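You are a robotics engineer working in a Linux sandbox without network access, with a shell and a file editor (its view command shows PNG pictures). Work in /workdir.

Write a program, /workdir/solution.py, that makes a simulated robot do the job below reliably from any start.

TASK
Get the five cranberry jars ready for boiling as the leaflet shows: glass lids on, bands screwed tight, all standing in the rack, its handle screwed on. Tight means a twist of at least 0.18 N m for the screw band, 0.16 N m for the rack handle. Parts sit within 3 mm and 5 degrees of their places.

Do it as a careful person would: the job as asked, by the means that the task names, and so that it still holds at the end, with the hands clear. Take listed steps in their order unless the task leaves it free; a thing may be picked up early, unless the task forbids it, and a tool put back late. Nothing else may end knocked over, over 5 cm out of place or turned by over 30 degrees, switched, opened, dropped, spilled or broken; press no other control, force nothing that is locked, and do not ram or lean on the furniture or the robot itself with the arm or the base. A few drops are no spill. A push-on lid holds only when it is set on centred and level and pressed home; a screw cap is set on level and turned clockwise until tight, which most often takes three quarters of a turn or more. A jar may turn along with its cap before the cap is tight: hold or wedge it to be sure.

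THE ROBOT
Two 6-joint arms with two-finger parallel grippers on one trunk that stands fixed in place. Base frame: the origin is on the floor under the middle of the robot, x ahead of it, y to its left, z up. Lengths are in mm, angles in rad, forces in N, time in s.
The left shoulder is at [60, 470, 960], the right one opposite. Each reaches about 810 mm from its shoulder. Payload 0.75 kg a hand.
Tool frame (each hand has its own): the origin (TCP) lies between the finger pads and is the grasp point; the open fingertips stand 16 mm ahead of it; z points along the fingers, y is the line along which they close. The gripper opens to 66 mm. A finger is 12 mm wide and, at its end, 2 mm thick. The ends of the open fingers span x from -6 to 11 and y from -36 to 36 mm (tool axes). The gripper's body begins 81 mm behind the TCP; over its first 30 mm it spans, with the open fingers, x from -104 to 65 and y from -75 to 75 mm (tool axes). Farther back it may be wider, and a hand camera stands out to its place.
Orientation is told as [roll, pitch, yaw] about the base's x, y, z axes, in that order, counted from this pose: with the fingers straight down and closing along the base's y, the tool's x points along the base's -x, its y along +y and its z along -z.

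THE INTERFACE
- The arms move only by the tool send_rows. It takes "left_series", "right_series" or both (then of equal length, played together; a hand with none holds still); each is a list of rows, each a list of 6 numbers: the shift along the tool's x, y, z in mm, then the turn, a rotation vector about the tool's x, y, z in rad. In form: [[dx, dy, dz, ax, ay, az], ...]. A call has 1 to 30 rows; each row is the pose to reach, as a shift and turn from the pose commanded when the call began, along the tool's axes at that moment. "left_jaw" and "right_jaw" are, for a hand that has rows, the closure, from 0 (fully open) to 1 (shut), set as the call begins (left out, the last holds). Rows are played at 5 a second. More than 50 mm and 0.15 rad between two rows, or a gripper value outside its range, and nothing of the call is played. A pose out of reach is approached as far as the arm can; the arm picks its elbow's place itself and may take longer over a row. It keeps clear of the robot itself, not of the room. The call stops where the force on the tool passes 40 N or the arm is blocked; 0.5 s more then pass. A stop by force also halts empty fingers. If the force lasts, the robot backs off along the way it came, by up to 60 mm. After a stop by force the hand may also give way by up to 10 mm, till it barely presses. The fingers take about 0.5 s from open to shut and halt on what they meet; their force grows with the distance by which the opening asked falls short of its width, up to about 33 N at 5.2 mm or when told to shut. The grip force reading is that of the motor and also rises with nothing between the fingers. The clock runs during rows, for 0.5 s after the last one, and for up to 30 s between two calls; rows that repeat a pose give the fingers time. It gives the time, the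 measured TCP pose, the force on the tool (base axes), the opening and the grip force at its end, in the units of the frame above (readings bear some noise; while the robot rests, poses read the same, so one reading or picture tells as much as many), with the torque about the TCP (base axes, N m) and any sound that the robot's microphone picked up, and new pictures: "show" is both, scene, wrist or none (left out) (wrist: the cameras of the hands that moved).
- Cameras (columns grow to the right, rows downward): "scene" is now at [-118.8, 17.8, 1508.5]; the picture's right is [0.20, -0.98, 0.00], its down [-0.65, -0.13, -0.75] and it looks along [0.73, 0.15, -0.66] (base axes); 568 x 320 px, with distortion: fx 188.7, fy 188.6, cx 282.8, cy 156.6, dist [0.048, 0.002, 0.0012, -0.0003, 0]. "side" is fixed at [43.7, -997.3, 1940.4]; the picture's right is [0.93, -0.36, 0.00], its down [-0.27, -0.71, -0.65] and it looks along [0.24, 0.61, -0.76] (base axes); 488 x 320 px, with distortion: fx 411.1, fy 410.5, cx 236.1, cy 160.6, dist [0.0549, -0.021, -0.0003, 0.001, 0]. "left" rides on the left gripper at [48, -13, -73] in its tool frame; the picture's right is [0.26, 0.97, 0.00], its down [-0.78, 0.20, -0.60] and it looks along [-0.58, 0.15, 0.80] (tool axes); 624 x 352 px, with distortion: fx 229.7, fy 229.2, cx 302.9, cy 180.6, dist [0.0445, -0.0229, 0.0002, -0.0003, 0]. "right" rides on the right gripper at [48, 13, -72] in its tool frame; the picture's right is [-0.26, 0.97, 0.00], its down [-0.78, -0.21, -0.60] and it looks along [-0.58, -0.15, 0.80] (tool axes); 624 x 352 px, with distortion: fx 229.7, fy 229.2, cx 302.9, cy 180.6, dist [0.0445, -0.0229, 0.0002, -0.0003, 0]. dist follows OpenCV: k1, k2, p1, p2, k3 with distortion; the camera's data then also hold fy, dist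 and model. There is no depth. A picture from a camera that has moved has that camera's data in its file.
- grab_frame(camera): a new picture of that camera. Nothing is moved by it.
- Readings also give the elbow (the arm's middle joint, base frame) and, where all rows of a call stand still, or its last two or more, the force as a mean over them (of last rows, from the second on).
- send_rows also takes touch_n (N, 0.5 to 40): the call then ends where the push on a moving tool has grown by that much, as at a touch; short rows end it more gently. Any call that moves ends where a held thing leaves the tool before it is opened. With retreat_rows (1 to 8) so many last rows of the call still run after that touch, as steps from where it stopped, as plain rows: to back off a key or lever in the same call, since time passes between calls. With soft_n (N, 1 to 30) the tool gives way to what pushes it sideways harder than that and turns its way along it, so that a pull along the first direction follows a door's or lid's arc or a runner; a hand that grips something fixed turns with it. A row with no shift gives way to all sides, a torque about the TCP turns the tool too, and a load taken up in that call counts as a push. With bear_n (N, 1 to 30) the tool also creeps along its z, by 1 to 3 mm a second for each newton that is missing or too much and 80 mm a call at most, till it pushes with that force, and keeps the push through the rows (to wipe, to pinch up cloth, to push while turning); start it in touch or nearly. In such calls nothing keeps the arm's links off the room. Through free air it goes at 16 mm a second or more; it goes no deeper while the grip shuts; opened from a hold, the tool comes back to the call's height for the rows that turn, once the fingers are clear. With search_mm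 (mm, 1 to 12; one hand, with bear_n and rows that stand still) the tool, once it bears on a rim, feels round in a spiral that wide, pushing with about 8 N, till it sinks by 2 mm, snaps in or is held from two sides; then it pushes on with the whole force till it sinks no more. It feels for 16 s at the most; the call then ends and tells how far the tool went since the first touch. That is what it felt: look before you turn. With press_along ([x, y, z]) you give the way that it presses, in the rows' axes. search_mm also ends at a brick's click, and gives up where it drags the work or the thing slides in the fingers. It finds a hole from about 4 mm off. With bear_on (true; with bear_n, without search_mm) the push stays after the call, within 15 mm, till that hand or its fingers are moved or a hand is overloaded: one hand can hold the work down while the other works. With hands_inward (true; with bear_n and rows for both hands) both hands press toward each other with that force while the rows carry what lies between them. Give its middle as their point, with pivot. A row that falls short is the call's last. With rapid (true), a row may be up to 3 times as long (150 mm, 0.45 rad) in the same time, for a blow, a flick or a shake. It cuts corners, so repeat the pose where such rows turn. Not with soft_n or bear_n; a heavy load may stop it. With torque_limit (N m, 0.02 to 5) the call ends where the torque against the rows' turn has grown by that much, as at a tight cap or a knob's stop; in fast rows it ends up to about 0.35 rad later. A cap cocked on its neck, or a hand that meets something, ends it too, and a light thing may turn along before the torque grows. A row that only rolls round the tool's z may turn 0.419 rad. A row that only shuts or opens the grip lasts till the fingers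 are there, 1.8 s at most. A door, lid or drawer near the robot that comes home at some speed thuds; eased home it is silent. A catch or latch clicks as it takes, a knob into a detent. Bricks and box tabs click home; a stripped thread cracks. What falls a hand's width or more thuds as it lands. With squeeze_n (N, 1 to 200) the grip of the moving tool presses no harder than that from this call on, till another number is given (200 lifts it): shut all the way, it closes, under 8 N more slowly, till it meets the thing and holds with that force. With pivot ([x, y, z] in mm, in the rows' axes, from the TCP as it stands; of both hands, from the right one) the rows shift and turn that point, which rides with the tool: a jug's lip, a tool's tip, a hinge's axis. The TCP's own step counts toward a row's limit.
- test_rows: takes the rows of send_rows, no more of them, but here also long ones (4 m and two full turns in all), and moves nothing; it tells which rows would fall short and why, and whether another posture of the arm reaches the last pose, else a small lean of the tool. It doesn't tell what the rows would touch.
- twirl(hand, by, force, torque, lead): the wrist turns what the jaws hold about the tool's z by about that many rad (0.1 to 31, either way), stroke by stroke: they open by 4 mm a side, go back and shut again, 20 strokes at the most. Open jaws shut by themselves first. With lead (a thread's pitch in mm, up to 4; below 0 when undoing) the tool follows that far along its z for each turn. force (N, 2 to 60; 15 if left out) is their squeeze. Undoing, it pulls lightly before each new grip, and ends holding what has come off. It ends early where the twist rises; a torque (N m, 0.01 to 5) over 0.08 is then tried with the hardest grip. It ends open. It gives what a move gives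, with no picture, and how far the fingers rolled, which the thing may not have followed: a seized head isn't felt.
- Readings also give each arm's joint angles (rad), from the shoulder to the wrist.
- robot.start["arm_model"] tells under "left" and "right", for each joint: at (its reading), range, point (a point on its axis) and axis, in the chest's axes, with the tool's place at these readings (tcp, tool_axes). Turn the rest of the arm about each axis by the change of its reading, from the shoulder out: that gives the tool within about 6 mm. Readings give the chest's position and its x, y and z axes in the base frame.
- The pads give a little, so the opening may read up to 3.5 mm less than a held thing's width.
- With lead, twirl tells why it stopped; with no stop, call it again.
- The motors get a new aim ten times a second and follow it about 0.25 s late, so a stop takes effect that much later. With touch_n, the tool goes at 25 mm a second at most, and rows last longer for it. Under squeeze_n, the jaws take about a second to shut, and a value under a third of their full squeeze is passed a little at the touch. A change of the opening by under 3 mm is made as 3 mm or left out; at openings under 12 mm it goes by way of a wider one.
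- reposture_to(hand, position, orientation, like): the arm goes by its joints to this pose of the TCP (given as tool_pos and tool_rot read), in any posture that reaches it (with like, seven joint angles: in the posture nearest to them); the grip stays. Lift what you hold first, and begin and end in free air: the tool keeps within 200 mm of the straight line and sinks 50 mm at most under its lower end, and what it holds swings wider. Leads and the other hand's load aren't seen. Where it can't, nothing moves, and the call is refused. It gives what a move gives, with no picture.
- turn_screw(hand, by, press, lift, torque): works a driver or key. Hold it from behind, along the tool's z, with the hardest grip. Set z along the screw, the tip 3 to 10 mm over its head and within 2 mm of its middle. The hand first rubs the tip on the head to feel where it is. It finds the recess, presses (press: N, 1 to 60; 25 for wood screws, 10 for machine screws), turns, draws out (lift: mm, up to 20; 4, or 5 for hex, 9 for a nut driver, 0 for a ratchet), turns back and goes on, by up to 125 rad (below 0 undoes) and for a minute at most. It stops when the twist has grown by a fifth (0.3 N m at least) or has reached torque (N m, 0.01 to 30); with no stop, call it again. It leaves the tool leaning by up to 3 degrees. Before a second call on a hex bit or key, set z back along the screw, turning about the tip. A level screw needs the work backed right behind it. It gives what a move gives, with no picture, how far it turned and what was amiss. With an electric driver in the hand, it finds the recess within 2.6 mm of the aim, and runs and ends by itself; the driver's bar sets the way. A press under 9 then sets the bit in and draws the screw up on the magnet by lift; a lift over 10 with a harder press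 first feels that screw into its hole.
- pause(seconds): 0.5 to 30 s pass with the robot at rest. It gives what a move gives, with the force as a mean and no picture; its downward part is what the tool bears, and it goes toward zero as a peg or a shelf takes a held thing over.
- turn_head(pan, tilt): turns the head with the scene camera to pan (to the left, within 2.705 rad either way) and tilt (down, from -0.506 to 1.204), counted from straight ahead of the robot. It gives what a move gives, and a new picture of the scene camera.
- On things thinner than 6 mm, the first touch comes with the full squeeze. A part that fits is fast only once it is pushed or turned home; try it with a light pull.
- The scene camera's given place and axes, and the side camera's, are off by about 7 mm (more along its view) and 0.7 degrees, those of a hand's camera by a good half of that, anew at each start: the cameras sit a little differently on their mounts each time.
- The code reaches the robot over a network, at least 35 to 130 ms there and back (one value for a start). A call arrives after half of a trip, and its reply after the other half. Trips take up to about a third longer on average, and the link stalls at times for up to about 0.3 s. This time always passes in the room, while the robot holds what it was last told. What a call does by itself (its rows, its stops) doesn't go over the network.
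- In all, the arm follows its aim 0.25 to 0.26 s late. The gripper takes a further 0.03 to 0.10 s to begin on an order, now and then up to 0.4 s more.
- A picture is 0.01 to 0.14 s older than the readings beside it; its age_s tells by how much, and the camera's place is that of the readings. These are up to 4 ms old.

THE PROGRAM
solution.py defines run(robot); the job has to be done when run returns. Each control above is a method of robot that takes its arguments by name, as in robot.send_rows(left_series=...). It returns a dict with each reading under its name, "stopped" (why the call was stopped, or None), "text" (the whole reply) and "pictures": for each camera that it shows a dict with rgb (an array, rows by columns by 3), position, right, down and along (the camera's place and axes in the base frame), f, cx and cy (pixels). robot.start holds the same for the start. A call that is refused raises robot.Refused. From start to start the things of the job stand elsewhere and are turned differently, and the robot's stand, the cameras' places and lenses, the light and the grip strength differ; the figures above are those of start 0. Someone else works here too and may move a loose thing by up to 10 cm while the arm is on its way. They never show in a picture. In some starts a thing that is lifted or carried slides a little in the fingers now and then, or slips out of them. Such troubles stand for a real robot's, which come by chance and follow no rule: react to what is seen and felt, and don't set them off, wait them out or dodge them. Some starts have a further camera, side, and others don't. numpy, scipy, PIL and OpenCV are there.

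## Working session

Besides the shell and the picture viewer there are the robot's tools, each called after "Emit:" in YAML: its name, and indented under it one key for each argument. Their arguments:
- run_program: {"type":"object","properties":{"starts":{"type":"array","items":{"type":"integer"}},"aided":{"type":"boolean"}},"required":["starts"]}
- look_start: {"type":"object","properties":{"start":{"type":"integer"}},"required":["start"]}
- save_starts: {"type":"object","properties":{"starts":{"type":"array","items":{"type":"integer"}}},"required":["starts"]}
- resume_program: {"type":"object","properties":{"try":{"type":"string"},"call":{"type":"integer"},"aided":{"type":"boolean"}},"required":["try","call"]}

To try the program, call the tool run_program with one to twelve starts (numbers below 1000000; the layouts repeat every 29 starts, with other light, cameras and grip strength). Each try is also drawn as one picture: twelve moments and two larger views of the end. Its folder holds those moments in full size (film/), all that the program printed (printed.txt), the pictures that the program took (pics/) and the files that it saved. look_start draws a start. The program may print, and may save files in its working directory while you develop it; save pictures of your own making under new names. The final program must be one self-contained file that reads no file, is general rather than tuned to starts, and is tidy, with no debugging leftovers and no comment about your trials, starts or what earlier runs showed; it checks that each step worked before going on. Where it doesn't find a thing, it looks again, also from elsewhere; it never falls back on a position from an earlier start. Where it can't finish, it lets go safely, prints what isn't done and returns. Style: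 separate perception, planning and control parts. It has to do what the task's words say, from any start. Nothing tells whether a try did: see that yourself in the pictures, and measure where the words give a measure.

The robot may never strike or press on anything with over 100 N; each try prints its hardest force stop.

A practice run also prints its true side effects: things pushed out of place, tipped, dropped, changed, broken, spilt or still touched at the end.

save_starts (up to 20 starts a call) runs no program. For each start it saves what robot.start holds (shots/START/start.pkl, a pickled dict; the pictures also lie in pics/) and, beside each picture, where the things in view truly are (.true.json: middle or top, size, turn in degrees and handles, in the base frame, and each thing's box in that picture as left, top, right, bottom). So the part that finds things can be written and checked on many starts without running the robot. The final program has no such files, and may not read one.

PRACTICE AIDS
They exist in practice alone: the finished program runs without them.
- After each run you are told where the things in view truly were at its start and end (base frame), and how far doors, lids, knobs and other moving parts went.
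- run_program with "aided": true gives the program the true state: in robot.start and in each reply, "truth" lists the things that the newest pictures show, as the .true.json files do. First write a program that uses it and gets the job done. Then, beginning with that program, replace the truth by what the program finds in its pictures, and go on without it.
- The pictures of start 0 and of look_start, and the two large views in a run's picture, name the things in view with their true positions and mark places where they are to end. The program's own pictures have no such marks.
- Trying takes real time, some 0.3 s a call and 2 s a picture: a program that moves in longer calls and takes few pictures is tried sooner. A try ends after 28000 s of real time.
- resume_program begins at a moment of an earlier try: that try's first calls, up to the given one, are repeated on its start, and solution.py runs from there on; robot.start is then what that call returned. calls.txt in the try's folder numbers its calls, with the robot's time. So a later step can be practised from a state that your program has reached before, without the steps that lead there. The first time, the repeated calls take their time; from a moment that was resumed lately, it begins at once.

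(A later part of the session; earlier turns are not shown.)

```bash
cd /workdir && cat src/h_job.py
```

```text
# ======================================================================================
# Control: the job
# ======================================================================================

# How far a part sinks once it is in line with its seat, and the step of the search for that line.
Fit = namedtuple("Fit", "depth spacing")
FITS = {JAR: Fit(17.0, 2.5), LID: Fit(4.8, 2.0), BAND: Fit(10.0, 1.8), HANDLE: Fit(8.5, 2.0)}
STUD_TOP = 22.0
STEEPEST_HOLD = 0.25  # a part that had to be taken with more lean is set down and taken anew


class Job:
    """The leaflet's steps. Each is checked, and begun anew if it did not work."""

    def __init__(self, robot):
        state = dict(robot.start)
        self.arms = {side: Arm(robot, state, side) for side in SIDES}
        self.world = World()
        self.handle_tight = False

    def work(self):
        self.attempt(self.survey)
        self.attempt(self.draw_rack)
        while min(self.world.rack.stages) < BANDED:
            self.attempt(self.bring_part, min(self.world.rack.stages) + 1)
        for well in sorted(range(5), key=lambda well: -self.world.rack.part(well).foot[1]):
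            if self.world.rack.stages[well] < TIGHT:
                self.attempt(self.tighten_band, well)
        self.attempt(self.tighten_handle, self.attempt(self.set_handle))

    def attempt(self, step, *arguments):
        reason = None
        for _ in range(7):
            try:
                if reason is not None:
                    self.free_hands()
                return step(*arguments)
            except Setback as setback:
                reason = setback
                print("Once more, as", reason)
        raise Impasse(reason)

    def unfinished(self):
        stages = self.world.rack.stages if self.world.rack else (EMPTY,) * 5
        tasks = {FILLED: "jars to stand in the rack", COVERED: "lids to put on", BANDED: "bands to put on",
                 TIGHT: "bands to screw tight"}
        counts = {task: sum(reached < stage for reached in stages) for stage, task in tasks.items()}
        counts["handle to screw on"] = int(not self.handle_tight)
        return [f"{count} {task}" for task, count in counts.items() if count]

    # Moving about

    def way(self, arm, position, axes):
        points = hand_points(OPEN if arm.held is None else arm.width)
        if arm.held is not None:
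            points = np.vstack([points, held_points(arm.held)])
        step = 34.0 if arm.held is None else 28.0
        return plan_way(arm.side, arm.joints, position, axes, points, self.world.obstacles(), step)

    def park(self, arm):
        position, axes = parking(arm.side)
        if np.linalg.norm(arm.pose[0] - position) > 40:
            arm.follow(self.way(arm, position, axes))

    def take_arm(self, side):
        """That arm, once the other one is out of its way."""
        self.park(self.arms["left" if side == "right" else "right"])
        return self.arms[side]

    def look(self, arm, position, axes):
        return arm.view_after(self.way(arm, position, axes), opening=OPEN if arm.held is None else None)

    def views_around(self, first_side):
        """Pictures of the whole table, one after the other."""
        for side in sorted(SIDES, key=lambda side: side != first_side):
            arm = self.take_arm(side)
            near = [view_of(side, np.array([250.0, y * OUTWARD[side], 0.0]), 230.0) for y in (330, 100)]
            for pose in lookouts(side) + near:
                yield self.look(arm, *pose)

    # Taking and letting go

    def take(self, arm, position, axes, grip, opening=OPEN):
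        """Lower the open fingers round a thing and close them."""
        tips, start = position + axes @ FINGERTIP, arm.pose
        arm.move(position + 5 * UP, axes, step=10.0, opening=opening)
        left = arm.point(FINGERTIP)[2] - tips[2]
        for _ in range(2):
            if 1.5 < left < 11 or (left < 11 and gap(arm.point(FINGERTIP), tips) > 2.5):
                left = arm.lower(FINGERTIP, tips)
        if left < 3.5:
            arm.grip(0.0)
            if arm.holds(grip):
                return
            arm.grip(opening)
        arm.move(*start)
        raise Setback("the fingers did not get round the thing")

    def pick_up(self, arm, thing, position, axes, grip, opening=OPEN):
        self.take(arm, position, axes, grip, opening)
        held = thing.in_frame(*arm.pose)
        held.foot[1], held.axis = 0.0, unit(held.axis * [1, 0, 1])
        arm.held, arm.held_width = held, arm.width

    def let_go(self, arm, opening=OPEN):
        """Open the fingers, draw them back and look at what they held."""
        position, axes = arm.pose
        arm.grip(opening)
        return arm.view_after(joint_line(arm.side, arm.joints, position - STAND_OFF * axes[:, 2], axes, 12.0))

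    def set_aside(self, arm):
        """Stand what the hand holds on a free spot of the table. Gives it as it then stands."""
        held, obstacles = arm.held, self.world.obstacles()
        spot = free_spot(arm.side, obstacles)
        axes = plan_setting(arm.side, held, spot, obstacles)[1] if held.axis[2] < -0.5 else fingers_down(azimuth(arm.side, spot))
        points = held_points(held)
        lowest = points[(points @ axes.T)[:, 2].argmin()]
        position = spot - axes @ held.at(held.shape.height / 2) * FLAT - (axes @ lowest)[2] * UP
        arm.follow(self.way(arm, position + 30 * UP, axes))
        arm.move(position + 8 * UP, axes, step=7.0)
        arm.lower(lowest, position + axes @ lowest - 2.5 * UP)
        thing = held.from_frame(*arm.pose)
        self.let_go(arm)
        if thing.shape is HANDLE:
            self.world.handle = thing
        else:
            self.world.loose.append(thing)
        return thing

    def free_hands(self):
        """After a setback: set down what is held, bar the upright handle, and look at the table under the hands."""
        for arm in self.arms.values():
            if arm.held is None and arm.width < OPEN - 10 and self.world.rack is not None:
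                arm.grip(OPEN)
                self.world.notice(self.look(arm, *view_of(arm.side, arm.pose[0])))
            elif arm.held is not None and not (arm.held.shape is HANDLE and arm.held.axis[2] < -0.5):
                self.set_aside(arm)

    # The rack

    def survey(self):
        views = []
        for side in reversed(SIDES):
            arm, replies = self.take_arm(side), []
            for pose in lookouts(side):
                self.look(arm, *pose)
                replies.append(dict(arm.state))
            calibrate_mount(arm.calibration, [View(arm.calibration, reply) for reply in replies])
            views += [View(arm.calibration, reply) for reply in replies]
        self.world = World()
        self.world.survey(views)
        if self.world.rack is None:
            raise Setback("the rack was not seen")

    def look_for_rack(self, arm):
        """Look for the rack from above, and if need be from around. Gives the view that shows it."""
        for offset in (0 * X, 80 * X, 80 * Y, -80 * Y):
            view = self.look(arm, *view_of(arm.side, self.world.rack.foot + offset, 230.0))
            if self.world.follow_rack(view):
                return view
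        raise Setback("the rack is not where it was")

    def draw_rack(self):
        """Draw the rack by the collar of its stud out from between the trays, and turn one well away from the robot."""
        world = self.world
        arm = self.take_arm(nearer_side(world.rack.foot))
        for _ in range(3):
            expected = world.rack.foot
            position, axes = plan_rack_grasp(arm.side, expected)
            if not world.follow_rack(self.look(arm, position - 70 * axes[:, 2], axes)):
                self.look_for_rack(arm)
            elif gap(world.rack.foot, expected) < 10:
                break
        else:
            raise Setback("the rack does not keep its place")
        self.take(arm, *plan_rack_grasp(arm.side, world.rack.foot), GRIPS[RACK], opening=46.0)
        twist = -wrap(world.rack.yaw, 0.4 * np.pi)
        axes = fingers_down(azimuth(arm.side, world.rack.foot) + twist)
        for centre in (np.array([RACK_PLACE[0], world.rack.foot[1], TABLE]), RACK_PLACE):
            if arm.holds(GRIPS[RACK]):
                arm.move(centre + (GRIPS[RACK].height - 1) * UP - axes @ FINGERTIP, axes, step=14.0, swing=0.04, touching=True)
        world.rack = replace(world.rack, foot=arm.point(FINGERTIP) * FLAT + TABLE * UP, yaw=world.rack.yaw + twist)
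        arm.relax()
        arm.grip(46.0)
        self.look_for_rack(arm)
        if gap(world.rack.foot, RACK_PLACE) > 15:
            raise Setback("the rack did not follow the hand")

    # Jars, lids and bands

    def next_part(self, shape):
        """The loose part of that shape that is nearest to the rack."""
        def known():
            return [thing for thing in self.world.loose if thing.shape is shape]

        views = (view for side in SIDES for view in self.views_around(side))
        while not known():
            view = next(views, None)
            if view is None:
                raise Impasse(f"no loose {shape.name} was found")
            self.world.notice(view)
        return min(known(), key=lambda thing: gap(thing.foot, self.world.rack.foot))

    def bring_part(self, stage):
        world = self.world
        thing = self.next_part(STAGES[stage][0])
        arm = self.take_arm(nearer_side(thing.foot))
        well = choose_well(world.rack, stage, thing, arm.side)
        self.fetch(arm, thing, world.rack.part(well, stage).foot)
        if abs(arm.held.axis[0]) > STEEPEST_HOLD:
            self.fetch(arm, self.set_aside(arm), world.rack.part(well, stage).foot)
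        seat = self.insert(arm, lambda: self.aim_at_well(arm, well, stage))
        self.check_part(arm, self.let_go(arm), well, stage, seat)

    def check_part(self, arm, view, well, stage, seat):
        """Count a part as in place if this view or a second one shows it so. If it sits askew, it counts as loose."""
        world = self.world
        world.advance(well, stage)
        if sits_right(world.measure_part(view, well, stage, spread([2.5, 2.5, 2.5], 0.04)), seat):
            return
        part = world.measure_part(self.look_for_rack(arm), well, stage, spread([4.0, 4.0, 3.0], 0.05))
        if not sits_right(part, world.rack.part(well).foot):
            world.advance(well, stage - 1)
            if part is not None:
                world.loose.append(part)
            raise Setback(f"the {STAGES[stage][0].name} does not sit right")

    def fetch(self, arm, thing, seat):
        """Look at a loose part from close by, and take it if it is still there."""
        world, grasp = self.world, None
        for _ in range(4):
            before, grasp = grasp, plan_grasp(arm.side, thing, seat, world.obstacles(but=thing))
            if grasp is None:
                raise Impasse(f"a {thing.shape.name} is out of reach")
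            position, axes = grasp
            if before is not None and gap(position, before[0]) < 10 and np.abs(axes - before[1]).max() < 0.25:
                break
            view = self.look(arm, position - STAND_OFF * axes[:, 2], axes)
            seen = world.measure(view, thing)
            if seen is None:
                world.loose.remove(thing)
                world.notice(view)
                world.notice(self.look(arm, *view_of(arm.side, thing.foot)))
                raise Setback(f"the {thing.shape.name} is not where it was")
            thing.foot = seen.foot
            world.notice(view)
        self.pick_up(arm, thing, *grasp, GRIPS[thing.shape])
        world.loose.remove(thing)

    def aim_at_well(self, arm, well, stage):
        """Look at the held part and at what it is to sit on. Gives its seat."""
        world = self.world
        viewpoint = np.array([0.0, 0.0, 45.0] if stage == FILLED else [6.0, -58.0 * OUTWARD[arm.side], 50.0])
        confirmed = False
        for _ in range(4):
            expected = world.rack.part(well, stage).foot
            setting = plan_setting(arm.side, arm.held, expected, world.obstacles(but=well))
            if setting is None:
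                raise Setback("the well is out of reach with this grasp")
            position, axes = setting
            view = self.look(arm, position - axes @ viewpoint, axes)
            arm.held = view.held = measure_held([view], arm.held)
            seat = world.measure_seat(view, well, stage)
            if seat is None and confirmed:
                return expected
            if seat is None:
                confirmed = world.measure_seat(self.look_for_rack(arm), well, stage) is not None
            elif gap(seat, expected) < 10:
                return seat
        raise Setback("the seat is not seen")

    def insert(self, arm, aim):
        """Lower the held part onto the seat that `aim` finds, trying round it until the part sinks in."""
        depth, spacing = FITS[arm.held.shape]
        for count, offset in enumerate(probing_pattern(spacing)):
            if count % 3 == 0:
                seat = aim()
                foot, axes = arm.held.foot, upright(arm.held, arm.pose[1])
                above = [seat + (depth + height) * UP - axes @ foot for height in (16, 7)]
                path = joint_line(arm.side, arm.joints, above[0], axes, 14.0)
                arm.follow(path + joint_line(arm.side, path[-1], above[1], axes, 5.0))
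            arm.lower(foot, seat + offset + (depth - 7.5) * UP)
            if arm.point(foot)[2] - seat[2] < depth - min(depth / 2, 3.0):
                for _ in range(2):
                    if arm.point(foot)[2] - seat[2] > 1.5:
                        arm.lower(foot, seat + offset - 2.5 * UP)
                if arm.point(foot)[2] - seat[2] < 3.5:
                    return seat
            arm.hoist(foot, seat[2] + depth + 8)
        raise Setback(f"the {arm.held.shape.name} does not sink in")

    # Screwing

    def regrip(self, arm, centre, grip):
        """Open the fingers, turn the wrist back and take hold again at the centre."""
        arm.grip(min(OPEN, grip.width + 24))
        if arm.roll_left() < 3.0:
            arm.wind_back()
        if arm.point(ON_AXIS)[2] < centre[2] - 3:
            arm.hoist(ON_AXIS, centre[2] + 6)
            arm.lower(ON_AXIS, centre)
        arm.trim(ON_AXIS, centre)
        arm.grip(0.0)
        if not arm.holds(grip):
            raise Setback("the fingers lost what they were turning")

    def screw_tight(self, arm, centre, grip, force, strokes):
        """Turn what the fingers hold until it is tight. The pressing keeps what is under it from turning along."""
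        stiff = False
        for _ in range(strokes):
            if arm.roll_left() < 1.2 or arm.point(ON_AXIS)[2] < centre[2] - 4:
                self.regrip(arm, centre, grip)
            if stiff and arm.wrench(1.3 * force):
                return
            stiff = not stiff and arm.stroke(force)
        self.let_go(arm)
        raise Setback("the thread does not come tight")

    def tighten_band(self, well):
        world = self.world
        arm = self.take_arm(nearer_side(world.rack.part(well).foot))
        for _ in range(4):
            expected = world.rack.part(well).foot
            axes = wound_back(arm.side, expected)
            view = self.look(arm, expected + (GRIPS[BAND].height + STAND_OFF) * UP - axes @ FINGERTIP, axes)
            before = world.measure_part(view, well, BANDED, spread([2.5, 2.5, 2.5], 0.02))
            if before is not None and gap(before.foot, expected) < 10:
                break
            self.look_for_rack(arm)
        else:
            raise Setback("the band is not seen on its jar")
        centre = before.foot * FLAT + (TABLE + STAGES[BANDED][1] + GRIPS[BAND].height) * UP
        self.take(arm, centre - axes @ ON_AXIS, axes, GRIPS[BAND])
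        self.screw_tight(arm, centre, GRIPS[BAND], 15.0, 9)
        after = world.measure_part(self.let_go(arm), well, TIGHT, spread([2.5, 2.5, 2.5], 0.04))
        if after is None or after.foot[2] > max(before.foot[2] - 3, world.rack.part(well, TIGHT).foot[2] + 2.3):
            raise Setback("the band is not seen to have gone down its thread")
        world.advance(well, TIGHT)

    # The handle

    def locate_handle(self):
        world = self.world
        if world.handle is not None:
            middle = world.handle.at(ROD_GRIP.height)
            arm = self.take_arm(nearer_side(middle))
            height = world.handle.at(KNOB)[2] - TABLE + 130
            world.seek_handle([self.look(arm, *view_of(arm.side, middle, height, yaw)) for yaw in (-0.7, 0.7)])
        views, seen = self.views_around("left"), []
        while world.handle is None:
            seen = seen[-2:] + [next(views, None)]
            if seen[-1] is None:
                raise Setback("the handle was not found")
            world.seek_handle(seen)
        return world.handle

    def fetch_handle(self):
        """Take the handle by its knob: directly if it stands, else by way of the other hand. Gives the arm."""
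        handle = self.locate_handle()
        standing = handle.axis[2] > 0.7
        arm = self.take_arm(nearer_side(handle.foot) if standing else "left")
        plan = plan_standing_grasp if standing else plan_rod_grasp
        position, axes = plan(arm.side, handle)
        view = self.look(arm, position - STAND_OFF * axes[:, 2], axes)
        handle = track([view], handle, spread([3.0, 3.0, 1.2], 0.012, 0.0 if standing else 0.04))
        if handle is None or handle.match < 0.28:
            raise Setback("the handle is not where it was")
        self.pick_up(arm, handle, *plan(arm.side, handle), *((GRIPS[HANDLE], OPEN) if standing else (ROD_GRIP, 32.0)))
        self.world.handle = None
        arm.shift((30.0 if standing else 90.0) * UP, step=10.0)
        return arm if standing else self.hand_over(arm, self.arms["right"])

    def hand_over(self, giver, taker):
        giver.follow(self.way(giver, *plan_handover(giver.held)))
        handle = giver.held.from_frame(*giver.pose)
        position, axes = plan_knob_grasp(handle)
        taker.follow(self.way(taker, position - 120 * axes[:, 2], axes), opening=OPEN)
        view = taker.view_after(joint_line(taker.side, taker.joints, position - 45 * axes[:, 2], axes, 16.0))
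        seen = track([view], handle, spread([3.0, 3.0, 3.0], 0.02, 0.02))
        handle = seen if seen is not None and seen.match > 0.25 else handle
        position, axes = plan_knob_grasp(handle)
        taker.move(position, axes, step=8.0)
        taker.grip(0.0)
        if not taker.holds(GRIPS[HANDLE]):
            taker.grip(OPEN)
            taker.shift(-100 * axes[:, 2])
            self.park(taker)
            raise Setback("the knob was missed")
        held = handle.in_frame(*taker.pose)
        held.foot[1], held.axis = 0.0, unit(held.axis * [1, 0, 1])
        giver.grip(40.0)
        taker.held, taker.held_width = held, taker.width
        giver.shift(-70 * giver.pose[1][:, 2], step=15.0)
        self.park(giver)
        return taker

    def aim_at_stud(self, arm):
        """Look at the held handle over the bare table and over the rack. Gives the seat of its socket."""
        world = self.world
        for _ in range(3):
            expected, views = world.rack.foot, []
            for offset in (150 * OUTWARD[arm.side] * Y - 20 * X, 0 * X):
                spot = expected * FLAT + offset + (TABLE + 100) * UP
                axes = upright(arm.held, wound_back(arm.side, spot))
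                views.append(self.look(arm, spot - axes @ arm.held.foot, axes))
            arm.held = measure_held(views, arm.held)
            if not world.follow_rack(views[-1]):
                self.look_for_rack(arm)
            elif gap(world.rack.foot, expected) < 10:
                return world.rack.foot * FLAT + (TABLE + STUD_TOP - FITS[HANDLE].depth) * UP
        raise Setback("the stud is not seen")

    def set_handle(self):
        """Set the handle on the stud. It is let go only once a light pull shows that its thread has caught."""
        arm = next((arm for arm in self.arms.values() if arm.held is not None), None) or self.fetch_handle()
        seat = self.insert(arm, lambda: self.aim_at_stud(arm))
        arm.stroke(7.0)
        height = arm.point(ON_AXIS)[2]
        arm.hoist(ON_AXIS, height + 8, touching=True)
        if arm.point(ON_AXIS)[2] > height + 3.5:
            raise Setback("the handle's thread has not caught")
        arm.relax()
        self.world.handle = Thing(HANDLE, seat)
        self.let_go(arm)
        return arm

    def tighten_handle(self, arm):
        world = self.world
        for _ in range(4):
            world.handle.foot = world.rack.foot * FLAT + world.handle.foot[2] * UP
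            centre, axes = world.handle.at(GRIPS[HANDLE].height), wound_back(arm.side, world.rack.foot)
            if not world.follow_rack(self.look(arm, centre + STAND_OFF * UP - axes @ ON_AXIS, axes)):
                self.look_for_rack(arm)
            if gap(world.rack.foot, centre) < 4:
                break
        self.take(arm, centre - axes @ ON_AXIS, axes, GRIPS[HANDLE])
        self.screw_tight(arm, centre, GRIPS[HANDLE], 7.0, 12)
        self.let_go(arm)
        self.handle_tight = True

    def leave(self):
        """Set down what is still held, and take the hands clear."""
        for arm in sorted(self.arms.values(), key=lambda arm: abs(arm.pose[0][1])):
            try:
                if arm.held is not None:
                    self.set_aside(arm)
                arm.grip(OPEN)
                self.park(arm)
            except (Setback, arm.robot.Refused) as reason:
                print(f"The {arm.side} hand could not be taken clear: {reason}")


def run(robot):
    job = Job(robot)
    try:
        job.work()
    except (Impasse, robot.Refused) as reason:
        print("Stopping, as", reason)
    job.leave()
    left = job.unfinished()
    print("Not done: " + ", ".join(left) if left else "Done: five closed jars stand in the rack, and its handle is on.")
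```

```bash
cd /workdir && cat src/g_arm.py
```

```text
# ======================================================================================
# Control: one arm
# ======================================================================================

STIFFNESS = np.array([43.0, 265.0, 227.0, 10.0, 37.0, 10.0])  # of the joints, N m per rad
ROLL = np.eye(6)[5]
STIFF = 0.2  # N m beyond the wrist's friction at which a thread counts as run down
TIGHTENING = 0.33  # N m to be read, of which some 0.06 is the wrist's friction; the job asks for 0.18 at most


class Setback(Exception):
    """A step did not work, but may when it is begun anew."""


class Impasse(Exception):
    """The job cannot be finished."""


def sag(joints):
    """How far each joint rests from its command under the arm's weight."""
    return np.array([0.0, 0.0105 + 0.024 * np.sin(joints[1]), 0.008, 0.0, 0.001, 0.0])


def friction(joints):
    """How far friction holds each joint back behind a moving command."""
    return np.array([0.0025, 0.58 * sag(joints)[1], 0.007, 0.0012, 0.001, 0.0045])


def rows_of(side, commands):
    """Joint commands as rows of the tool, counted from the first. A step too long for one row is halved."""
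    position, axes = forward(side, commands[0])

    def row(command):
        there, turned = forward(side, command)
        return np.r_[(there - position) @ axes, turn_of(axes.T @ turned)].round(6)

    rows = []
    for before, command in zip(commands, commands[1:]):
        shift, swing = np.linalg.norm((row(command) - row(before)).reshape(2, 3), axis=1)
        if shift > 46 or (swing > 0.14 and not np.allclose(command[:5], before[:5])):
            rows.append(row((before + command) / 2).tolist())
        rows.append(row(command).tolist())
    return rows


class Arm:
    """Moves one arm by its true joint angles, making up for their errors, sag and friction."""

    def __init__(self, robot, state, side):
        self.robot, self.state, self.side = robot, state, side
        self.calibration = Calibration(side, robot.start)
        self.clockwise = -OUTWARD[side]  # the sign of the last joint's clockwise roll
        self.lag = sag(self.readings)  # readings less commands
        self.held, self.held_width = None, 0.0  # what the hand carries, in the tool frame

    @property
    def readings(self):
        return read_joints(self.state, self.side)

    @property
    def joints(self):
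        return self.readings + self.calibration.offsets

    @property
    def pose(self):
        return forward(self.side, self.joints)

    @property
    def width(self):
        return self.state[self.side + "_grip_width"]

    @property
    def push(self):
        return self.state[self.side + "_wrist_force"][2]

    @property
    def twist(self):
        return self.state[self.side + "_wrist_torque"][2]

    def point(self, local):
        position, axes = self.pose
        return position + axes @ local

    def holds(self, grip):
        return abs(self.width - grip.width) < 3.5

    def send(self, commands, opening=None, **options):
        """Play joint commands as rows of the tool. Tells why the call was stopped, if it was."""
        options[self.side + "_series"] = rows_of(self.side, [self.readings - self.lag, *commands])
        if opening is not None:
            options[self.side + "_jaw"] = 1 - opening / OPEN
        self.state.update(self.robot.send_rows(**options))
        stopped = self.state["stopped"]
        self.lag = 0.3 * sag(self.readings) if stopped else self.readings - commands[-1]
        if self.held is not None and self.width < 0.6 * self.held_width:
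            name, self.held = self.held.shape.name, None
            raise Setback(f"the {name} slipped out of the fingers")
        return stopped

    def follow(self, path, touching=False, **options):
        """Take the joints through a path, with commands that lead each joint by its friction.

        Unless the hand may end up `touching` something, the lag is learnt anew from where it ends.
        """
        while len(path) > 24:
            stopped, path = self.follow(path[:20], touching, opening=options.get("opening")), path[20:]
            if stopped:
                return stopped
        start = aim = self.readings
        slack, way, commands = self.slack(), np.zeros(6), []
        for goal in np.array(path) - self.calibration.offsets:
            moving = np.abs(goal - aim) > 0.0012
            way, aim = np.where(moving, np.sign(goal - aim), way), np.where(moving, goal, aim)
            slack = slack + moving * 0.8 * (-way * friction(goal) - slack)
            commands.append(aim - sag(goal) - slack)
        stopped = self.send(commands, **options)
        if not stopped and not touching:
            end = self.readings
            slack = np.where((np.abs(end - start) > 0.002) & (way != 0), -way * friction(end), self.slack())
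            self.lag += 0.65 * (sag(end) + slack - self.lag)
        return stopped

    def slack(self):
        """The part of each joint's lag that friction holds."""
        limit = friction(self.readings)
        return np.clip(self.lag - sag(self.readings), -limit, limit)

    def move(self, position, axes, step=12.0, swing=0.1, **options):
        return self.follow(joint_line(self.side, self.joints, position, axes, step, swing), **options)

    def shift(self, way, step=12.0):
        position, axes = self.pose
        return self.move(position + way, axes, step)

    def view_after(self, path, **options):
        """Follow a path, and take a picture with the hand's camera at its end."""
        if self.follow(path + path[-1:], show="wrist", **options):
            raise Setback("the arm was stopped on its way")
        return View(self.calibration, self.state, self.held)

    def steer(self, local, target, free):
        """Joint angles that put a point of the hand on a target by moving only the `free` joints."""
        joints = self.joints
        for _ in range(3):
            position, axes = forward(self.side, joints)
            point = position + axes @ local
            joints[free] += np.linalg.solve(jacobian(self.side, joints, point)[:len(free), free], (target - point)[:len(free)])
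        return joints

    def trim(self, local, target):
        """Bring a point of the hand over a target with the wrist alone, which has little friction."""
        if gap(self.point(local), target) > 1.5:
            self.follow([self.steer(local, target, [3, 4])] * 2)

    def lower(self, local, target):
        """Bring a point of the hand over a target and down to it, with no heavy joint but the shoulder's lift.

        Gives the height that is left.
        """
        height = self.point(local)[2] - target[2]
        path = [self.steer(local, target, [3, 4])] * 2
        path += [self.steer(local, target + left * UP, [1, 3, 4]) for left in np.arange(0, height, 4.0)[::-1]]
        self.follow(path + path[-1:], touching=True)
        return self.point(local)[2] - target[2]

    def hoist(self, local, height, touching=False):
        """Raise a point of the hand to a height, with no heavy joint but the shoulder's lift."""
        start = self.point(local)
        heights = np.linspace(start[2], height, 4)[1:]
        self.follow([self.steer(local, start * FLAT + z * UP, [1, 3, 4]) for z in heights], touching)

    def nudge(self, change, rows, **options):
        """Change the joints' commands by that much, wherever the joints then get to."""
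        return self.send(self.readings - self.lag + np.linspace(0 * change, change, rows + 1)[1:], **options)

    def grip(self, opening):
        if opening > 0:
            self.held = None
        self.nudge(np.zeros(6), 2 if opening > 0 else 3, opening=opening)

    def press(self, force):
        """Push down until about that force is read, or the hand gives way. The joints' play swallows part of a first push."""
        lowest = self.pose[0][2] - 4
        for _ in range(2):
            if abs(force - self.push) > 3.5 and self.pose[0][2] > lowest:
                torques = jacobian(self.side, self.joints, self.pose[0]).T @ ((self.push - force) * UP) / 1000
                self.nudge(torques / STIFFNESS, 2)

    def relax(self):
        """Take the load off the joints, so that the hand stays where it is when it lets go."""
        self.nudge((self.lag - sag(self.readings)) * (1 - ROLL), 2)

    def roll(self, angle, step, **options):
        """Roll the hand clockwise about its axis. Tells whether the torque stopped it."""
        stopped = self.nudge(self.clockwise * angle * ROLL, int(abs(angle) / step) + 1, **options)
        return bool(stopped) and "torque" in stopped

    def roll_left(self):
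        return ROLL_LIMIT - self.clockwise * self.readings[5]

    def wind_back(self):
        for share in (0.5, 1.0):
            self.roll(share * (self.roll_left() - 2 * ROLL_LIMIT + 0.05), 0.4)

    def stroke(self, force):
        """Press and turn clockwise as far as the wrist goes, or till the fingers slide. Tells whether it got stiff."""
        lowest, stiff = self.pose[0][2] - 7, False
        while self.roll_left() > 0.7 and self.pose[0][2] > lowest and not stiff:
            self.press(force)
            stiff = self.roll(min(self.roll_left() - 0.5, 2.75), 0.26, torque_limit=STIFF) or self.twist > TIGHTENING
        self.relax()
        return stiff

    def wrench(self, force):
        """Press and twist bit by bit, as a stop in full turn swings back. Tells whether the full torque was met."""
        self.press(force)
        if self.roll(0.7, 0.05, torque_limit=STIFF):
            self.press(force)
        for _ in range(8):
            if self.twist < TIGHTENING:
                self.roll((TIGHTENING + 0.07 - self.twist) / STIFFNESS[5], 0.02)
        tight = self.twist >= TIGHTENING
        self.relax()
        return tight
```

```bash
cd /workdir && cat src/c_see.py src/d_find.py
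```

```text
# ======================================================================================
# Perception: pictures, edges and the fitting of outlines
# ======================================================================================

class Camera:
    """A pinhole camera with lens distortion. The columns of `axes` are right, down and along."""

    def __init__(self, lens, position, axes):
        self.matrix, self.distortion = self.lens = lens
        self.position, self.axes = position, axes

    def project(self, points):
        local = (points - self.position) @ self.axes
        x, y = np.moveaxis(local[..., :2] / np.maximum(local[..., 2:], 1e-3), -1, 0)
        k1, k2, p1, p2, k3 = self.distortion
        r2 = np.minimum(x * x + y * y, 3.2)
        radial = 1 + r2 * (k1 + r2 * (k2 + r2 * k3))
        bent = np.stack([x * radial + 2 * p1 * x * y + p2 * (r2 + 2 * x * x),
                         y * radial + 2 * p2 * x * y + p1 * (r2 + 2 * y * y)], -1)
        return bent * np.diag(self.matrix)[:2] + self.matrix[:2, 2]

    def rays(self, pixels):
        flat = cv2.undistortPoints(np.reshape(pixels, (-1, 1, 2)).astype(float), *self.lens)
        return np.c_[flat.reshape(-1, 2), np.ones(len(flat))] @ self.axes.T

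    def hit(self, rays, height):
        """Where rays meet a level plane."""
        return self.position + rays * ((height - self.position[2]) / np.minimum(rays[..., 2:], -1e-3))


class Calibration:
    """What is known of one arm: its camera's place on the hand and the errors of its joints."""

    def __init__(self, side, start):
        picture = start["pictures"][side]
        position, axes = read_pose(start, side)
        u, _, vt = np.linalg.svd(np.array([picture["right"], picture["down"], picture["along"]]).T)
        matrix = np.array([[picture["f"], 0, picture["cx"]],
                           [0, picture.get("fy", picture["f"]), picture["cy"]], [0, 0, 1.0]])
        lens = matrix, np.array(picture.get("dist", np.zeros(5)), float)
        self.side = side
        self.mount = Camera(lens, axes.T @ (picture["position"] - position), axes.T @ u @ vt)
        self.offsets = np.zeros(6)

    def camera(self, joints):
        position, axes = forward(self.side, joints + self.offsets)
        return Camera(self.mount.lens, position + axes @ self.mount.position, axes @ self.mount.axes)


def sample(image, pixels):
    """Interpolated values of an image at any array of pixels."""
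    flat = np.asarray(pixels, np.float32).reshape(-1, 2)
    padded = np.concatenate([flat, np.zeros((1024 - len(flat) % 1024, 2), np.float32)])
    values = cv2.remap(image, padded.reshape(-1, 1024, 2), None, cv2.INTER_LINEAR)
    return values.reshape(len(padded), -1)[:len(flat)].reshape(*pixels.shape[:-1], values[0, 0].size)


def finger_lines(opening):
    """The straight edges of both fingers that a hand camera sees: tip, inner and outer edge."""
    half = opening / 2
    lines = np.array([[[7.2, half, 15.2], [0.5, half, 15.2]],
                      [[-1.9, half, 12.7], [-23.5, half + 5.7, -50.0]],
                      [[9.12, half + 1.32, 13.2], [17.1, half + 17.0, -25.0]]])
    return lines, lines * [1, -1, 1]


class View:
    """A hand camera's picture with its colour gradients and the arm's state when it was taken."""

    def __init__(self, calibration, reply, held=None):
        side = calibration.side
        self.calibration, self.held = calibration, held
        self.joints, self.opening = read_joints(reply, side), reply[side + "_grip_width"]
        self.colour = cv2.GaussianBlur(reply["pictures"][side]["rgb"].astype(np.float32), (0, 0), 0.8)
        noise = 2 * np.sqrt(cv2.GaussianBlur(self.colour.mean(2), (0, 0), 6) + 4)[..., None]
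        self.gx = cv2.Sobel(self.colour, -1, 1, 0, scale=1 / 8) / noise
        self.gy = cv2.Sobel(self.colour, -1, 0, 1, scale=1 / 8) / noise
        xx, yy, xy = ((a * b).sum(2) for a, b in ((self.gx,) * 2, (self.gy,) * 2, (self.gx, self.gy)))
        self.strength = np.sqrt(xx + yy)
        self.grain = {0: np.dstack([xx - yy, 2 * xy]) / (xx + yy + 0.35 ** 2)[..., None]}
        self.free = self.unmasked()

    @property
    def camera(self):
        return self.calibration.camera(self.joints)

    @property
    def tool(self):
        return forward(self.calibration.side, self.joints + self.calibration.offsets)

    def unmasked(self):
        """The pixels that the fingers leave free."""
        free = np.zeros(self.strength.shape, np.uint8)
        free[3:-3, 3:-3] = 1
        for _, inner, outer in finger_lines(self.opening):
            (a, b), (c, d) = (self.calibration.mount.project(line) for line in (inner, outer))
            b, d = a + 4 * (b - a), c + 6 * (d - c)
            finger = [np.array([c, a, b, [d[0], b[1]], d]).astype(np.int32)]
            cv2.fillPoly(free, finger, 0)
            cv2.polylines(free, finger, True, 0, 7)
        return free

    def in_picture(self, points, camera):
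        """Which points are in the picture and not behind the fingers."""
        ahead = unit(points - camera.position) @ camera.axes[:, 2] > 0.5
        return ahead & (sample(self.free, camera.project(points))[:, 0] > 0)

    def shows(self, points, blocks=()):
        """Which points are in the picture, and hidden neither by the hand and its load nor by `blocks`."""
        camera = self.camera
        seen = self.in_picture(points, camera)
        for thing in list(blocks) + ([] if self.held is None else [self.held.from_frame(*self.tool)]):
            seen[seen] = ~hidden_by(thing, points[seen], camera.position)
        return seen

    def agreement(self, pixels, normals, blur=0):
        """From -1 to 1: how far the picture has an edge with that normal at each pixel."""
        if blur not in self.grain:
            self.grain[blur] = cv2.GaussianBlur(self.grain[0], (0, 0), blur)
        grain, (nx, ny) = sample(self.grain[blur], pixels), np.moveaxis(normals, -1, 0)
        return grain[..., 0] * (nx * nx - ny * ny) + grain[..., 1] * 2 * nx * ny

    def nearest_edges(self, pixels, normals, reach):
        """For each pixel the way along its normal to the best edge nearby, and that edge's weight."""
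        steps = np.arange(-reach - 0.5, reach + 0.6, 0.5)
        probes = pixels[:, None] + steps[:, None] * normals[:, None]
        gx, gy = sample(self.gx, probes), sample(self.gy, probes)
        nx, ny = normals.T[:, :, None, None]
        across = np.linalg.norm(gx * nx + gy * ny, axis=-1)
        along = np.linalg.norm(gx * ny - gy * nx, axis=-1)[:, 1:-1]
        before, here, after = across[:, :-2], across[:, 1:-1], across[:, 2:]
        peaks = (here >= before) & (here > after) & (here > 1.5 * along)
        weights = peaks * here ** 2 / (here ** 2 + 0.3 ** 2)
        ways = steps[1:-1] + peaks * 0.25 * (before - after) / np.minimum(before - 2 * here + after, -1e-6)
        best = np.arange(len(pixels)), np.argmax(weights * np.sqrt(here) * np.exp(-(ways / reach) ** 2), 1)
        return ways[best], weights[best]

    def edge_rays(self):
        """Rays through the edge pixels, rays one pixel farther along each edge, and weights."""
        angle = 0.5 * np.arctan2(self.grain[0][..., 1], self.grain[0][..., 0])
        slopes = [(500 * np.minimum(self.strength, 30) * part(angle)).astype(np.int16) for part in (np.cos, np.sin)]
        rows, columns = np.nonzero(cv2.Canny(*slopes, 80, 120, L2gradient=True) * self.free)
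        pixels, angle = np.c_[columns, rows].astype(float), angle[rows, columns]
        onward = pixels + np.c_[-np.sin(angle), np.cos(angle)]
        weights = np.linalg.norm(self.grain[0][rows, columns], axis=1)
        return self.camera.rays(pixels), self.camera.rays(onward), weights


def hidden_by(thing, points, eye):
    """Which points an upright thing hides from the eye."""
    sight = eye - points
    low, high = (np.clip((thing.foot[2] + z - points[:, 2]) / sight[:, 2], 0, 1) for z in (0, thing.shape.height))
    closest = ((thing.foot - points) * sight) @ FLAT / (sight ** 2 @ FLAT + 1e-9)
    passing = (points + np.clip(closest, low, high)[:, None] * sight - thing.foot) * FLAT
    return (np.linalg.norm(passing, axis=1) < thing.shape.radius + 1.5) & (high > low)


def unhidden(piece, blocks, eye):
    points, directions = piece
    seen = ~np.any([hidden_by(thing, points, eye) for thing in blocks] + [np.zeros(len(points), bool)], axis=0)
    return points[seen], directions[seen]


def line_points(a, b, spacing):
    count = int(np.linalg.norm(b - a) / spacing) + 2
    return np.linspace(a, b, count), np.tile(unit(b - a), (count, 1))


def outline(thing, eye, spacing=3.5):
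    """Points on the edges that a thing shows to the eye, and the edges' directions there."""
    offset = eye - thing.foot
    aside = offset - thing.axis * (offset @ thing.axis)
    front, distance = unit(aside), np.linalg.norm(aside) + 1e-9
    flank = np.cross(thing.axis, front)
    pieces = []
    for radius, height, part in thing.shape.rings:
        if part in ("top", "bottom"):
            part = "all" if (offset @ thing.axis > height) == (part == "top") else "facing"
        angle = np.linspace(-np.pi, np.pi, int(2 * np.pi * radius / spacing), endpoint=False)[:, None]
        low, high = {"all": (-1, 1), "near": (0, 1), "far": (-1, 0), "facing": (radius / distance, 1)}[part]
        angle = angle[(np.cos(angle[:, 0]) >= low) & (np.cos(angle[:, 0]) <= high)]
        pieces.append((thing.at(height) + radius * (np.cos(angle) * front + np.sin(angle) * flank),
                       np.cos(angle) * flank - np.sin(angle) * front))
    for radius, low, high in thing.shape.walls:
        if distance > 1.3 * radius:
            slant = distance / np.linalg.norm(eye - thing.at(low))
            for angle in np.arccos(radius / distance) * np.array([-1, 1]):
                out = radius * (np.cos(angle) * front + np.sin(angle) * flank)
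                pieces.append(line_points(thing.at(low) + out, thing.at(high) + out, spacing / slant))
    if thing.shape is RACK:
        pieces = [unhidden(piece, thing.jars(), eye) for piece in pieces]
        pieces += [unhidden(outline(thing.part(well), eye, spacing), thing.jars(but=well), eye) for well in range(5)]
    return tuple(np.vstack(part) for part in zip(*pieces))


class Sighting:
    """The edge points that one view should show, and how they move there with a rigid motion."""

    def __init__(self, view, camera, points, directions, share=1.0):
        self.view, self.camera, self.points, self.share = view, camera, points, share
        tangents = unit(camera.project(points + 0.2 * directions) - camera.project(points))
        self.normals = np.c_[tangents[:, 1], -tangents[:, 0]]

    def pixels(self, motion, centre):
        return self.camera.project((self.points - centre) @ turn(motion[3:]).T + centre + motion[:3])

    def linearised(self, motion, centre, modes):
        pixels = self.pixels(motion, centre)
        return pixels, np.stack([self.pixels(motion + 0.01 * mode, centre) - pixels for mode in modes], -1) / 0.01


def search(sightings, centre, modes, blurs, tries):
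    """The best weights of the modes for laying the outline on the edges, by random search."""
    random = np.random.default_rng(0)
    models = [sighting.linearised(np.zeros(6), centre, modes) for sighting in sightings]
    trials = random.normal(size=(tries, len(modes)))
    trials[0] = 0
    for blur in np.repeat(blurs, 2):
        scores = sum(sighting.view.agreement(pixels + np.moveaxis(slopes @ trials.T, -1, 0), sighting.normals, blur).sum(1)
                     for sighting, (pixels, slopes) in zip(sightings, models))
        best = trials[np.argsort(-scores * np.exp(-0.01 * (trials ** 2).sum(1)))[:tries // 20]]
        a, b, c = best[random.integers(len(best), size=(3, tries))]
        trials = a + 0.6 * (b - c) * random.random((tries, 1)) + 0.03 * blur * random.normal(size=a.shape)
        trials[:len(best)] = best
    return trials[0]


def align(sightings, centre, modes, blurs=(), tries=300):
    """The motion (shift, and turn about the centre) that lays outlines on the pictures' edges.

    Each row of `modes` is one standard deviation of that motion. Also gives the share of the
    outline that then lies on an edge.
    """
    weights = search(sightings, centre, modes, blurs, tries) if len(blurs) else np.zeros(len(modes))
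    for reach in (3, 2, 1.5):
        rows = []
        for sighting in sightings:
            pixels, slopes = sighting.linearised(weights @ modes, centre, modes)
            rows.append((np.einsum("pc,pck->pk", sighting.normals, slopes),
                         *sighting.view.nearest_edges(pixels, sighting.normals, reach)))
        slopes, ways, trust = (np.concatenate(part) for part in zip(*rows))
        step = np.zeros(len(modes))
        for scale in (reach, reach / 2, 0.8):
            pull = slopes.T * trust / (1 + ((ways - slopes @ step) / scale) ** 2) ** 2 / 1.5 ** 2
            step = np.linalg.solve(pull @ slopes + np.eye(len(modes)), pull @ ways - weights)
        weights = weights + step
    return weights @ modes, float(np.mean(trust * (np.abs(ways - slopes @ step) < 0.8)))


def spread(shift, tilt=0.0, yaw=0.0):
    """Modes of motion along and about the frame's axes."""
    sizes = np.r_[shift, tilt, tilt, yaw]
    return np.diag(sizes)[sizes > 0]


def sightings_of(views, thing, blocks=(), in_hand=False):
    """What each view should show of a thing. With `in_hand` it is given in the tool frame."""
    sightings = []
    for view in views:
        camera = view.calibration.mount if in_hand else view.camera
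        points, directions = outline(thing, camera.position)
        seen = view.in_picture(points, camera) if in_hand else view.shows(points, blocks)
        if seen.sum() > 5:
            sightings.append(Sighting(view, camera, points[seen], directions[seen], seen.mean()))
    return sightings


def track(views, thing, modes, blurs=(3, 1.5), blocks=(), in_hand=False, least=0.3):
    """The thing as the views show it, starting from where it is expected.

    None if no view shows the share `least` of its outline.
    """
    for stage in (blurs, ()) if len(blurs) else ((),):
        sightings = sightings_of(views, thing, blocks, in_hand)
        if all(sighting.share < least for sighting in sightings):
            return None
        centre = thing.at(thing.shape.height)
        motion, match = align(sightings, centre, modes, stage)
        axis = turn(motion[3:]) @ thing.axis
        foot = centre + motion[:3] - thing.shape.height * axis
        thing = replace(thing, foot=foot, axis=axis, yaw=thing.yaw + motion[5], match=match)
        modes = modes * 0.7
    return thing


def calibrate_mount(calibration, views):
    """Find the camera's true place on the hand from the fingers' edges."""
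    mount, sightings = calibration.mount, []
    for view in views:
        pieces = [line_points(*line, 1.2) for finger in finger_lines(view.opening) for line in finger]
        sightings.append(Sighting(view, mount, *(np.vstack(part) for part in zip(*pieces))))
    modes = spread([4.0, 4.0, 4.0], 0.004, 0.004)
    motion, match = align(sightings, mount.position, modes, (8, 5, 3, 2, 1), tries=2000)
    back = turn(motion[3:]).T
    calibration.mount = Camera(mount.lens, mount.position - back @ motion[:3], back @ mount.axes)
    return match


# ======================================================================================
# Perception: finding things, and the errors of the joints
# ======================================================================================

CELL = 2.0  # size of a cell in the maps of the workspace
JOINT_ERROR = np.array([0.015, 0.01, 0.012, 0.035, 0.02, 0.04])  # typical lasting errors of the readings
JOINT_SCATTER = np.array([0.001, 0.001, 0.001, 0.002, 0.002, 0.002])  # and what differs from pose to pose
MAP_SIZE = tuple(((WORKSPACE[1] - WORKSPACE[0]) / CELL).astype(int))


def vote_map(camera, edges, shape, height, blur=3.0):
    """For each cell, about the share of a shape's circles that shows with its foot there."""
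    rays, onward, weights = edges
    votes, length = np.zeros(np.prod(MAP_SIZE)), 0.0
    for radius, z, part in shape.rings:
        points = camera.hit(rays, height + z)
        steps = camera.hit(onward, height + z) - points
        worth = weights * np.minimum(np.linalg.norm(steps, axis=1), 5.0)
        across = np.cross(unit(steps), UP)
        for outward in (across, -across):
            centres = points - radius * outward
            near = ((camera.position - centres) * outward).sum(1) > 0
            cells = np.round((centres[:, :2] - WORKSPACE[0]) / CELL).astype(int)
            valid = ((cells >= 0) & (cells < MAP_SIZE)).all(1) & ((part == "all") | (near != (part == "far")))
            votes += np.bincount(np.ravel_multi_index(cells[valid].T, MAP_SIZE), worth[valid], len(votes))
        length += np.pi * radius * (2 if part == "all" else 1)
    return ndimage.gaussian_filter(votes.reshape(MAP_SIZE), blur / CELL) * 2 * np.pi * (blur / CELL) ** 2 / length


def peaks(scores, least, most):
    """The cells that score best within their surroundings, best first."""
    cells = np.argwhere((scores == ndimage.maximum_filter(scores, 15)) & (scores > least))
    return cells[np.argsort(-scores[tuple(cells.T)])[:most]]


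def cell_point(cell, height):
    return np.r_[WORKSPACE[0] + CELL * cell, height]


def surface_colours(view, thing, rings):
    """The colours that a view shows along circles on a thing (given like a shape's rings)."""
    camera = view.camera
    points = outline(Thing(Shape("probe", 0, 0, rings, ()), thing.foot, thing.axis), camera.position, 2.5)[0]
    return sample(view.colour, camera.project(points[view.shows(points)]))


def disc(height, radii=(5.0, 10.0, 15.0)):
    return [(radius, height, "all") for radius in radii]


def share_of(test, colours):
    return test(*colours.T).sum() / (len(colours) + 3)


def cranberry(red, green, blue):
    return (red - green > 0.25 * (red + green + 10)) & (blue > 0.8 * green)


def golden(red, green, blue):
    return (green - blue > 0.33 * (green + 10)) & (red > 0.95 * green) & (red < 1.55 * green)


def pale(*channels):
    return (np.min(channels, axis=0) > 70) & (np.ptp(channels, axis=0) < 0.33 * np.max(channels, axis=0))


def looks_right(view, thing):
    """Whether outline and colours suit a thing that is expected there. Level faces may show only glare."""
    if thing is None:
        return False
    shape = thing.shape
    if shape is JAR:
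        rings = disc(54.0, (8.0, 16.0)) + [(27.0, 17.0, "facing"), (27.0, 38.0, "facing")]
        return thing.match > 0.36 and share_of(cranberry, surface_colours(view, thing, rings)) > 0.1
    if shape is BAND:
        rings = disc(shape.height, (23.0,)) + [(28.2, 7.0, "facing"), (28.2, 14.0, "facing")]
        return thing.match > 0.5 and share_of(golden, surface_colours(view, thing, rings)) > 0.15
    if shape is LID:
        middle, rim = (surface_colours(view, thing, rings) for rings in (disc(shape.height), disc(shape.height, (21.0,))))
        on_jar = thing.foot[2] > TRAY + JAR.height / 2  # glass on glass gives only a faint edge
        return thing.match > (0.25 if on_jar else 0.36) and share_of(pale, middle) > 0.6 and share_of(golden, rim) < 0.2
    return thing.match > 0.35


def unmistakable(view, thing):
    """The stricter test for a thing that turns up in a search."""
    if not looks_right(view, thing):
        return False
    if thing.shape is LID:
        greys = surface_colours(view, thing, disc(LID.height, (5.0, 10.0, 15.0, 20.0))).mean(1)
        return thing.match > 0.62 and np.percentile(np.abs(greys / np.median(greys) - 1), 80) < 0.07
    return thing.shape is JAR or thing.match > 0.66


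def detect(view, shapes, looseness=1.0):
    """All things of these shapes that one view shows standing on the table or the trays."""
    camera, edges, found = view.camera, view.edge_rays(), []
    for shape in shapes:
        for cell in peaks(vote_map(camera, edges, shape, TRAY), 0.17 if shape is JAR else 0.3, 12):
            fit = track([view], Thing(shape, cell_point(cell, TRAY)), spread([3, 3, 6 * looseness], 0.025 * looseness),
                        blurs=(2,), least=0.5)
            if unmistakable(view, fit):
                found.append(fit)
    found.sort(key=lambda thing: -thing.match)
    return [thing for i, thing in enumerate(found) if all(gap(thing.foot, other.foot) > 30 for other in found[:i])]


def find_rack(view, stages, looseness=1.0):
    """The rack, where a rim shows together with what its five wells hold; else None."""
    camera, edges = view.camera, view.edge_rays()
    votes = {stage: np.minimum(vote_map(camera, edges, STAGES[stage][0], TABLE + STAGES[stage][1], 4.0), 0.5)
             for stage in set(stages)}
    racks = [Thing(RACK, np.zeros(3), yaw=yaw, stages=stages)
             for yaw in np.arange(0, np.pi * (2 if len(votes) > 1 else 0.4), 0.07)]
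    scores = np.array([sum(np.roll(votes[stage], -np.round(rack.part(well).foot[:2] / CELL).astype(int), (0, 1))
                           for well, stage in enumerate(stages)) for rack in racks])
    fits = [track([view], replace(racks[scores[:, cell[0], cell[1]].argmax()], foot=cell_point(cell, TABLE)),
                  spread([4, 4, 8 * looseness], 0.03 * looseness, 0.05), least=0.5)
            for cell in peaks(scores.max(0) + vote_map(camera, edges, RACK, TABLE, 5.0), 0.6, 2)]
    return max((fit for fit in fits if looks_right(view, fit)), key=lambda fit: fit.match, default=None)


def blackness(colours):
    brightest = colours.max(-1)
    return np.clip((130 - brightest) / 70, 0, 1) * np.clip(2.5 - 7 * np.ptp(colours, axis=-1) / (brightest + 25), 0, 1)


def black_spots(views, height, blocks):
    """Places at a height that the views show black."""
    cells = np.indices(MAP_SIZE)[:, ::2, ::2]
    points = np.c_[WORKSPACE[0] + CELL * cells.reshape(2, -1).T, np.full(cells[0].size, height)]
    black, count = np.zeros(len(points)), np.full(len(points), 0.7)
    for view in views:
        seen = view.shows(points, blocks)
        black[seen] += blackness(sample(view.colour, view.camera.project(points[seen])))
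        count += seen
    scores = ndimage.gaussian_filter((black / count).reshape(cells[0].shape), 3.5 / CELL)
    return [cell_point(2 * cell, height) for cell in peaks(scores, 0.2, 4)]


def rod_contrast(views, knobs, axes, blocks):
    """From 0 to 1 for each pose of the handle: how its rod stands out from what is on both sides."""
    rods = knobs[:, None] - np.linspace(18, 88, 15)[:, None] * axes[:, None]
    total, count = 0.0, 10.0
    for view in views:
        camera = view.camera
        aside = unit(np.cross(axes[:, None], rods - camera.position))
        seen = view.shows(rods.reshape(-1, 3), blocks).reshape(rods.shape[:2])
        seen &= np.abs(unit(rods - camera.position) @ axes[:, :, None])[..., 0] < 0.93
        left, *rod, right = (sample(view.colour, camera.project(rods + step * aside)) for step in (-8, -1.5, 1.5, 8))
        ridge = np.linalg.norm(np.array(rod) - (left + right) / 2, axis=-1).max(0) - np.linalg.norm(left - right, axis=-1)
        total, count = total + (np.clip(ridge / 35, 0, 1) * seen).sum(1), count + seen.sum(1)
    return total / count


def find_handle(views, others):
    """The handle, standing on its peg or lying: a black knob from which a rod leads to a socket."""
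    lying = [unit(heading(angle) + 0.07 * UP) for angle in np.arange(0, 2 * np.pi, 0.05)]
    shifts, fits = np.linspace(-6, 6, 5), []
    for height, poses in ((TRAY + KNOB, [(x * X + y * Y, UP) for x in shifts for y in shifts]),
                          (TRAY + HANDLE.radius, [(step * np.cross(axis, UP), axis) for axis in lying for step in shifts])):
        steps, axes = np.array(poses).transpose(1, 0, 2)
        for spot in black_spots(views, height, others):
            contrast = rod_contrast(views, spot + steps, axes, others)
            best = contrast.argmax()
            guess = Thing(HANDLE, spot + steps[best] - KNOB * axes[best], axes[best])
            fit = track(views, guess, spread([3, 3, 2], 0.03, 0.03), blocks=others, least=0.6)
            if fit is not None and fit.match > 0.3 and contrast[best] > 0.3:
                fits.append(fit)
    return max(fits, key=lambda fit: fit.match, default=None)


Fix = namedtuple("Fix", "view shape height local")  # a thing's top: its true height, and where a camera saw it


def fixes_of(view, thing):
    camera = view.camera
    parts, floor = ([thing.part(well) for well in range(5)], TABLE) if thing.shape is RACK else ([thing], TRAY)
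    return [Fix(view, part.shape, floor + part.shape.height, (part.at(part.shape.height) - camera.position) @ camera.axes)
            for part in parts]


def calibrate_joints(calibrations, fixes):
    """Find the joints' errors for which all views agree on where things are, and on their heights.

    Gives the number of pairs of sightings that then agree.
    """
    views = list(dict.fromkeys(fix.view for fix in fixes))
    owner = np.array([views.index(fix.view) for fix in fixes])
    kinds = np.array([fix.shape.name for fix in fixes])
    first, second = np.nonzero((kinds[:, None] == kinds) & (owner[:, None] < owner))
    spreads = np.r_[JOINT_ERROR, JOINT_ERROR, np.tile(JOINT_SCATTER, len(views))]
    errors = np.zeros((2 + len(views), 6))  # of both arms, then what each single view adds
    for width in np.repeat((22, 14, 8, 5, 3), 3):
        points, slopes, depths = [], np.zeros((len(fixes), 3, *errors.shape)), []
        for i, fix in enumerate(fixes):
            calibration, own = fix.view.calibration, 2 + owner[i]
            arm, joints = SIDES.index(calibration.side), fix.view.joints + errors[own]
            camera = calibration.camera(joints)
            ray = camera.axes @ fix.local
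            point = camera.hit(ray, fix.height)
            motion = jacobian(calibration.side, joints + calibration.offsets, point)
            motion[:2] -= np.outer(ray[:2] / ray[2], motion[2])
            slopes[i, :, arm] = slopes[i, :, own] = motion
            points.append([point[0], point[1], camera.position[2] + ray[2] - fix.height])
            depths.append([-ray[2], np.linalg.norm(ray)])
        points, slopes, (drop, distance) = np.array(points), slopes.reshape(len(fixes), 3, -1), np.array(depths).T
        noise = 0.3 + 0.0015 * distance ** 2 / drop
        apart, variance = (points[first] - points[second])[:, :2], noise[first] ** 2 + noise[second] ** 2
        alike = np.exp(-(apart ** 2).sum(1) / (2 * (width ** 2 + 2 * variance)))
        company = np.bincount(np.r_[first, second], np.r_[alike, alike], len(fixes))
        weights = np.r_[np.repeat(2 * alike / (variance + 0.1 * width ** 2) / (1 + company[first]), 2),
                        1 / ((0.025 * drop) ** 2 + points[:, 2] ** 2)]
        rows = np.vstack([(slopes[first] - slopes[second])[:, :2].reshape(-1, errors.size), slopes[:, 2]])
        pull = rows.T * weights
        errors -= np.linalg.solve(pull @ rows + np.diag(spreads ** -2.0),
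                                  pull @ np.r_[apart.ravel(), points[:, 2]] + errors.ravel() / spreads ** 2).reshape(-1, 6)
        for calibration, offsets in zip(calibrations, errors):
            calibration.offsets = offsets.copy()
    return int((alike > 0.5).sum())
```

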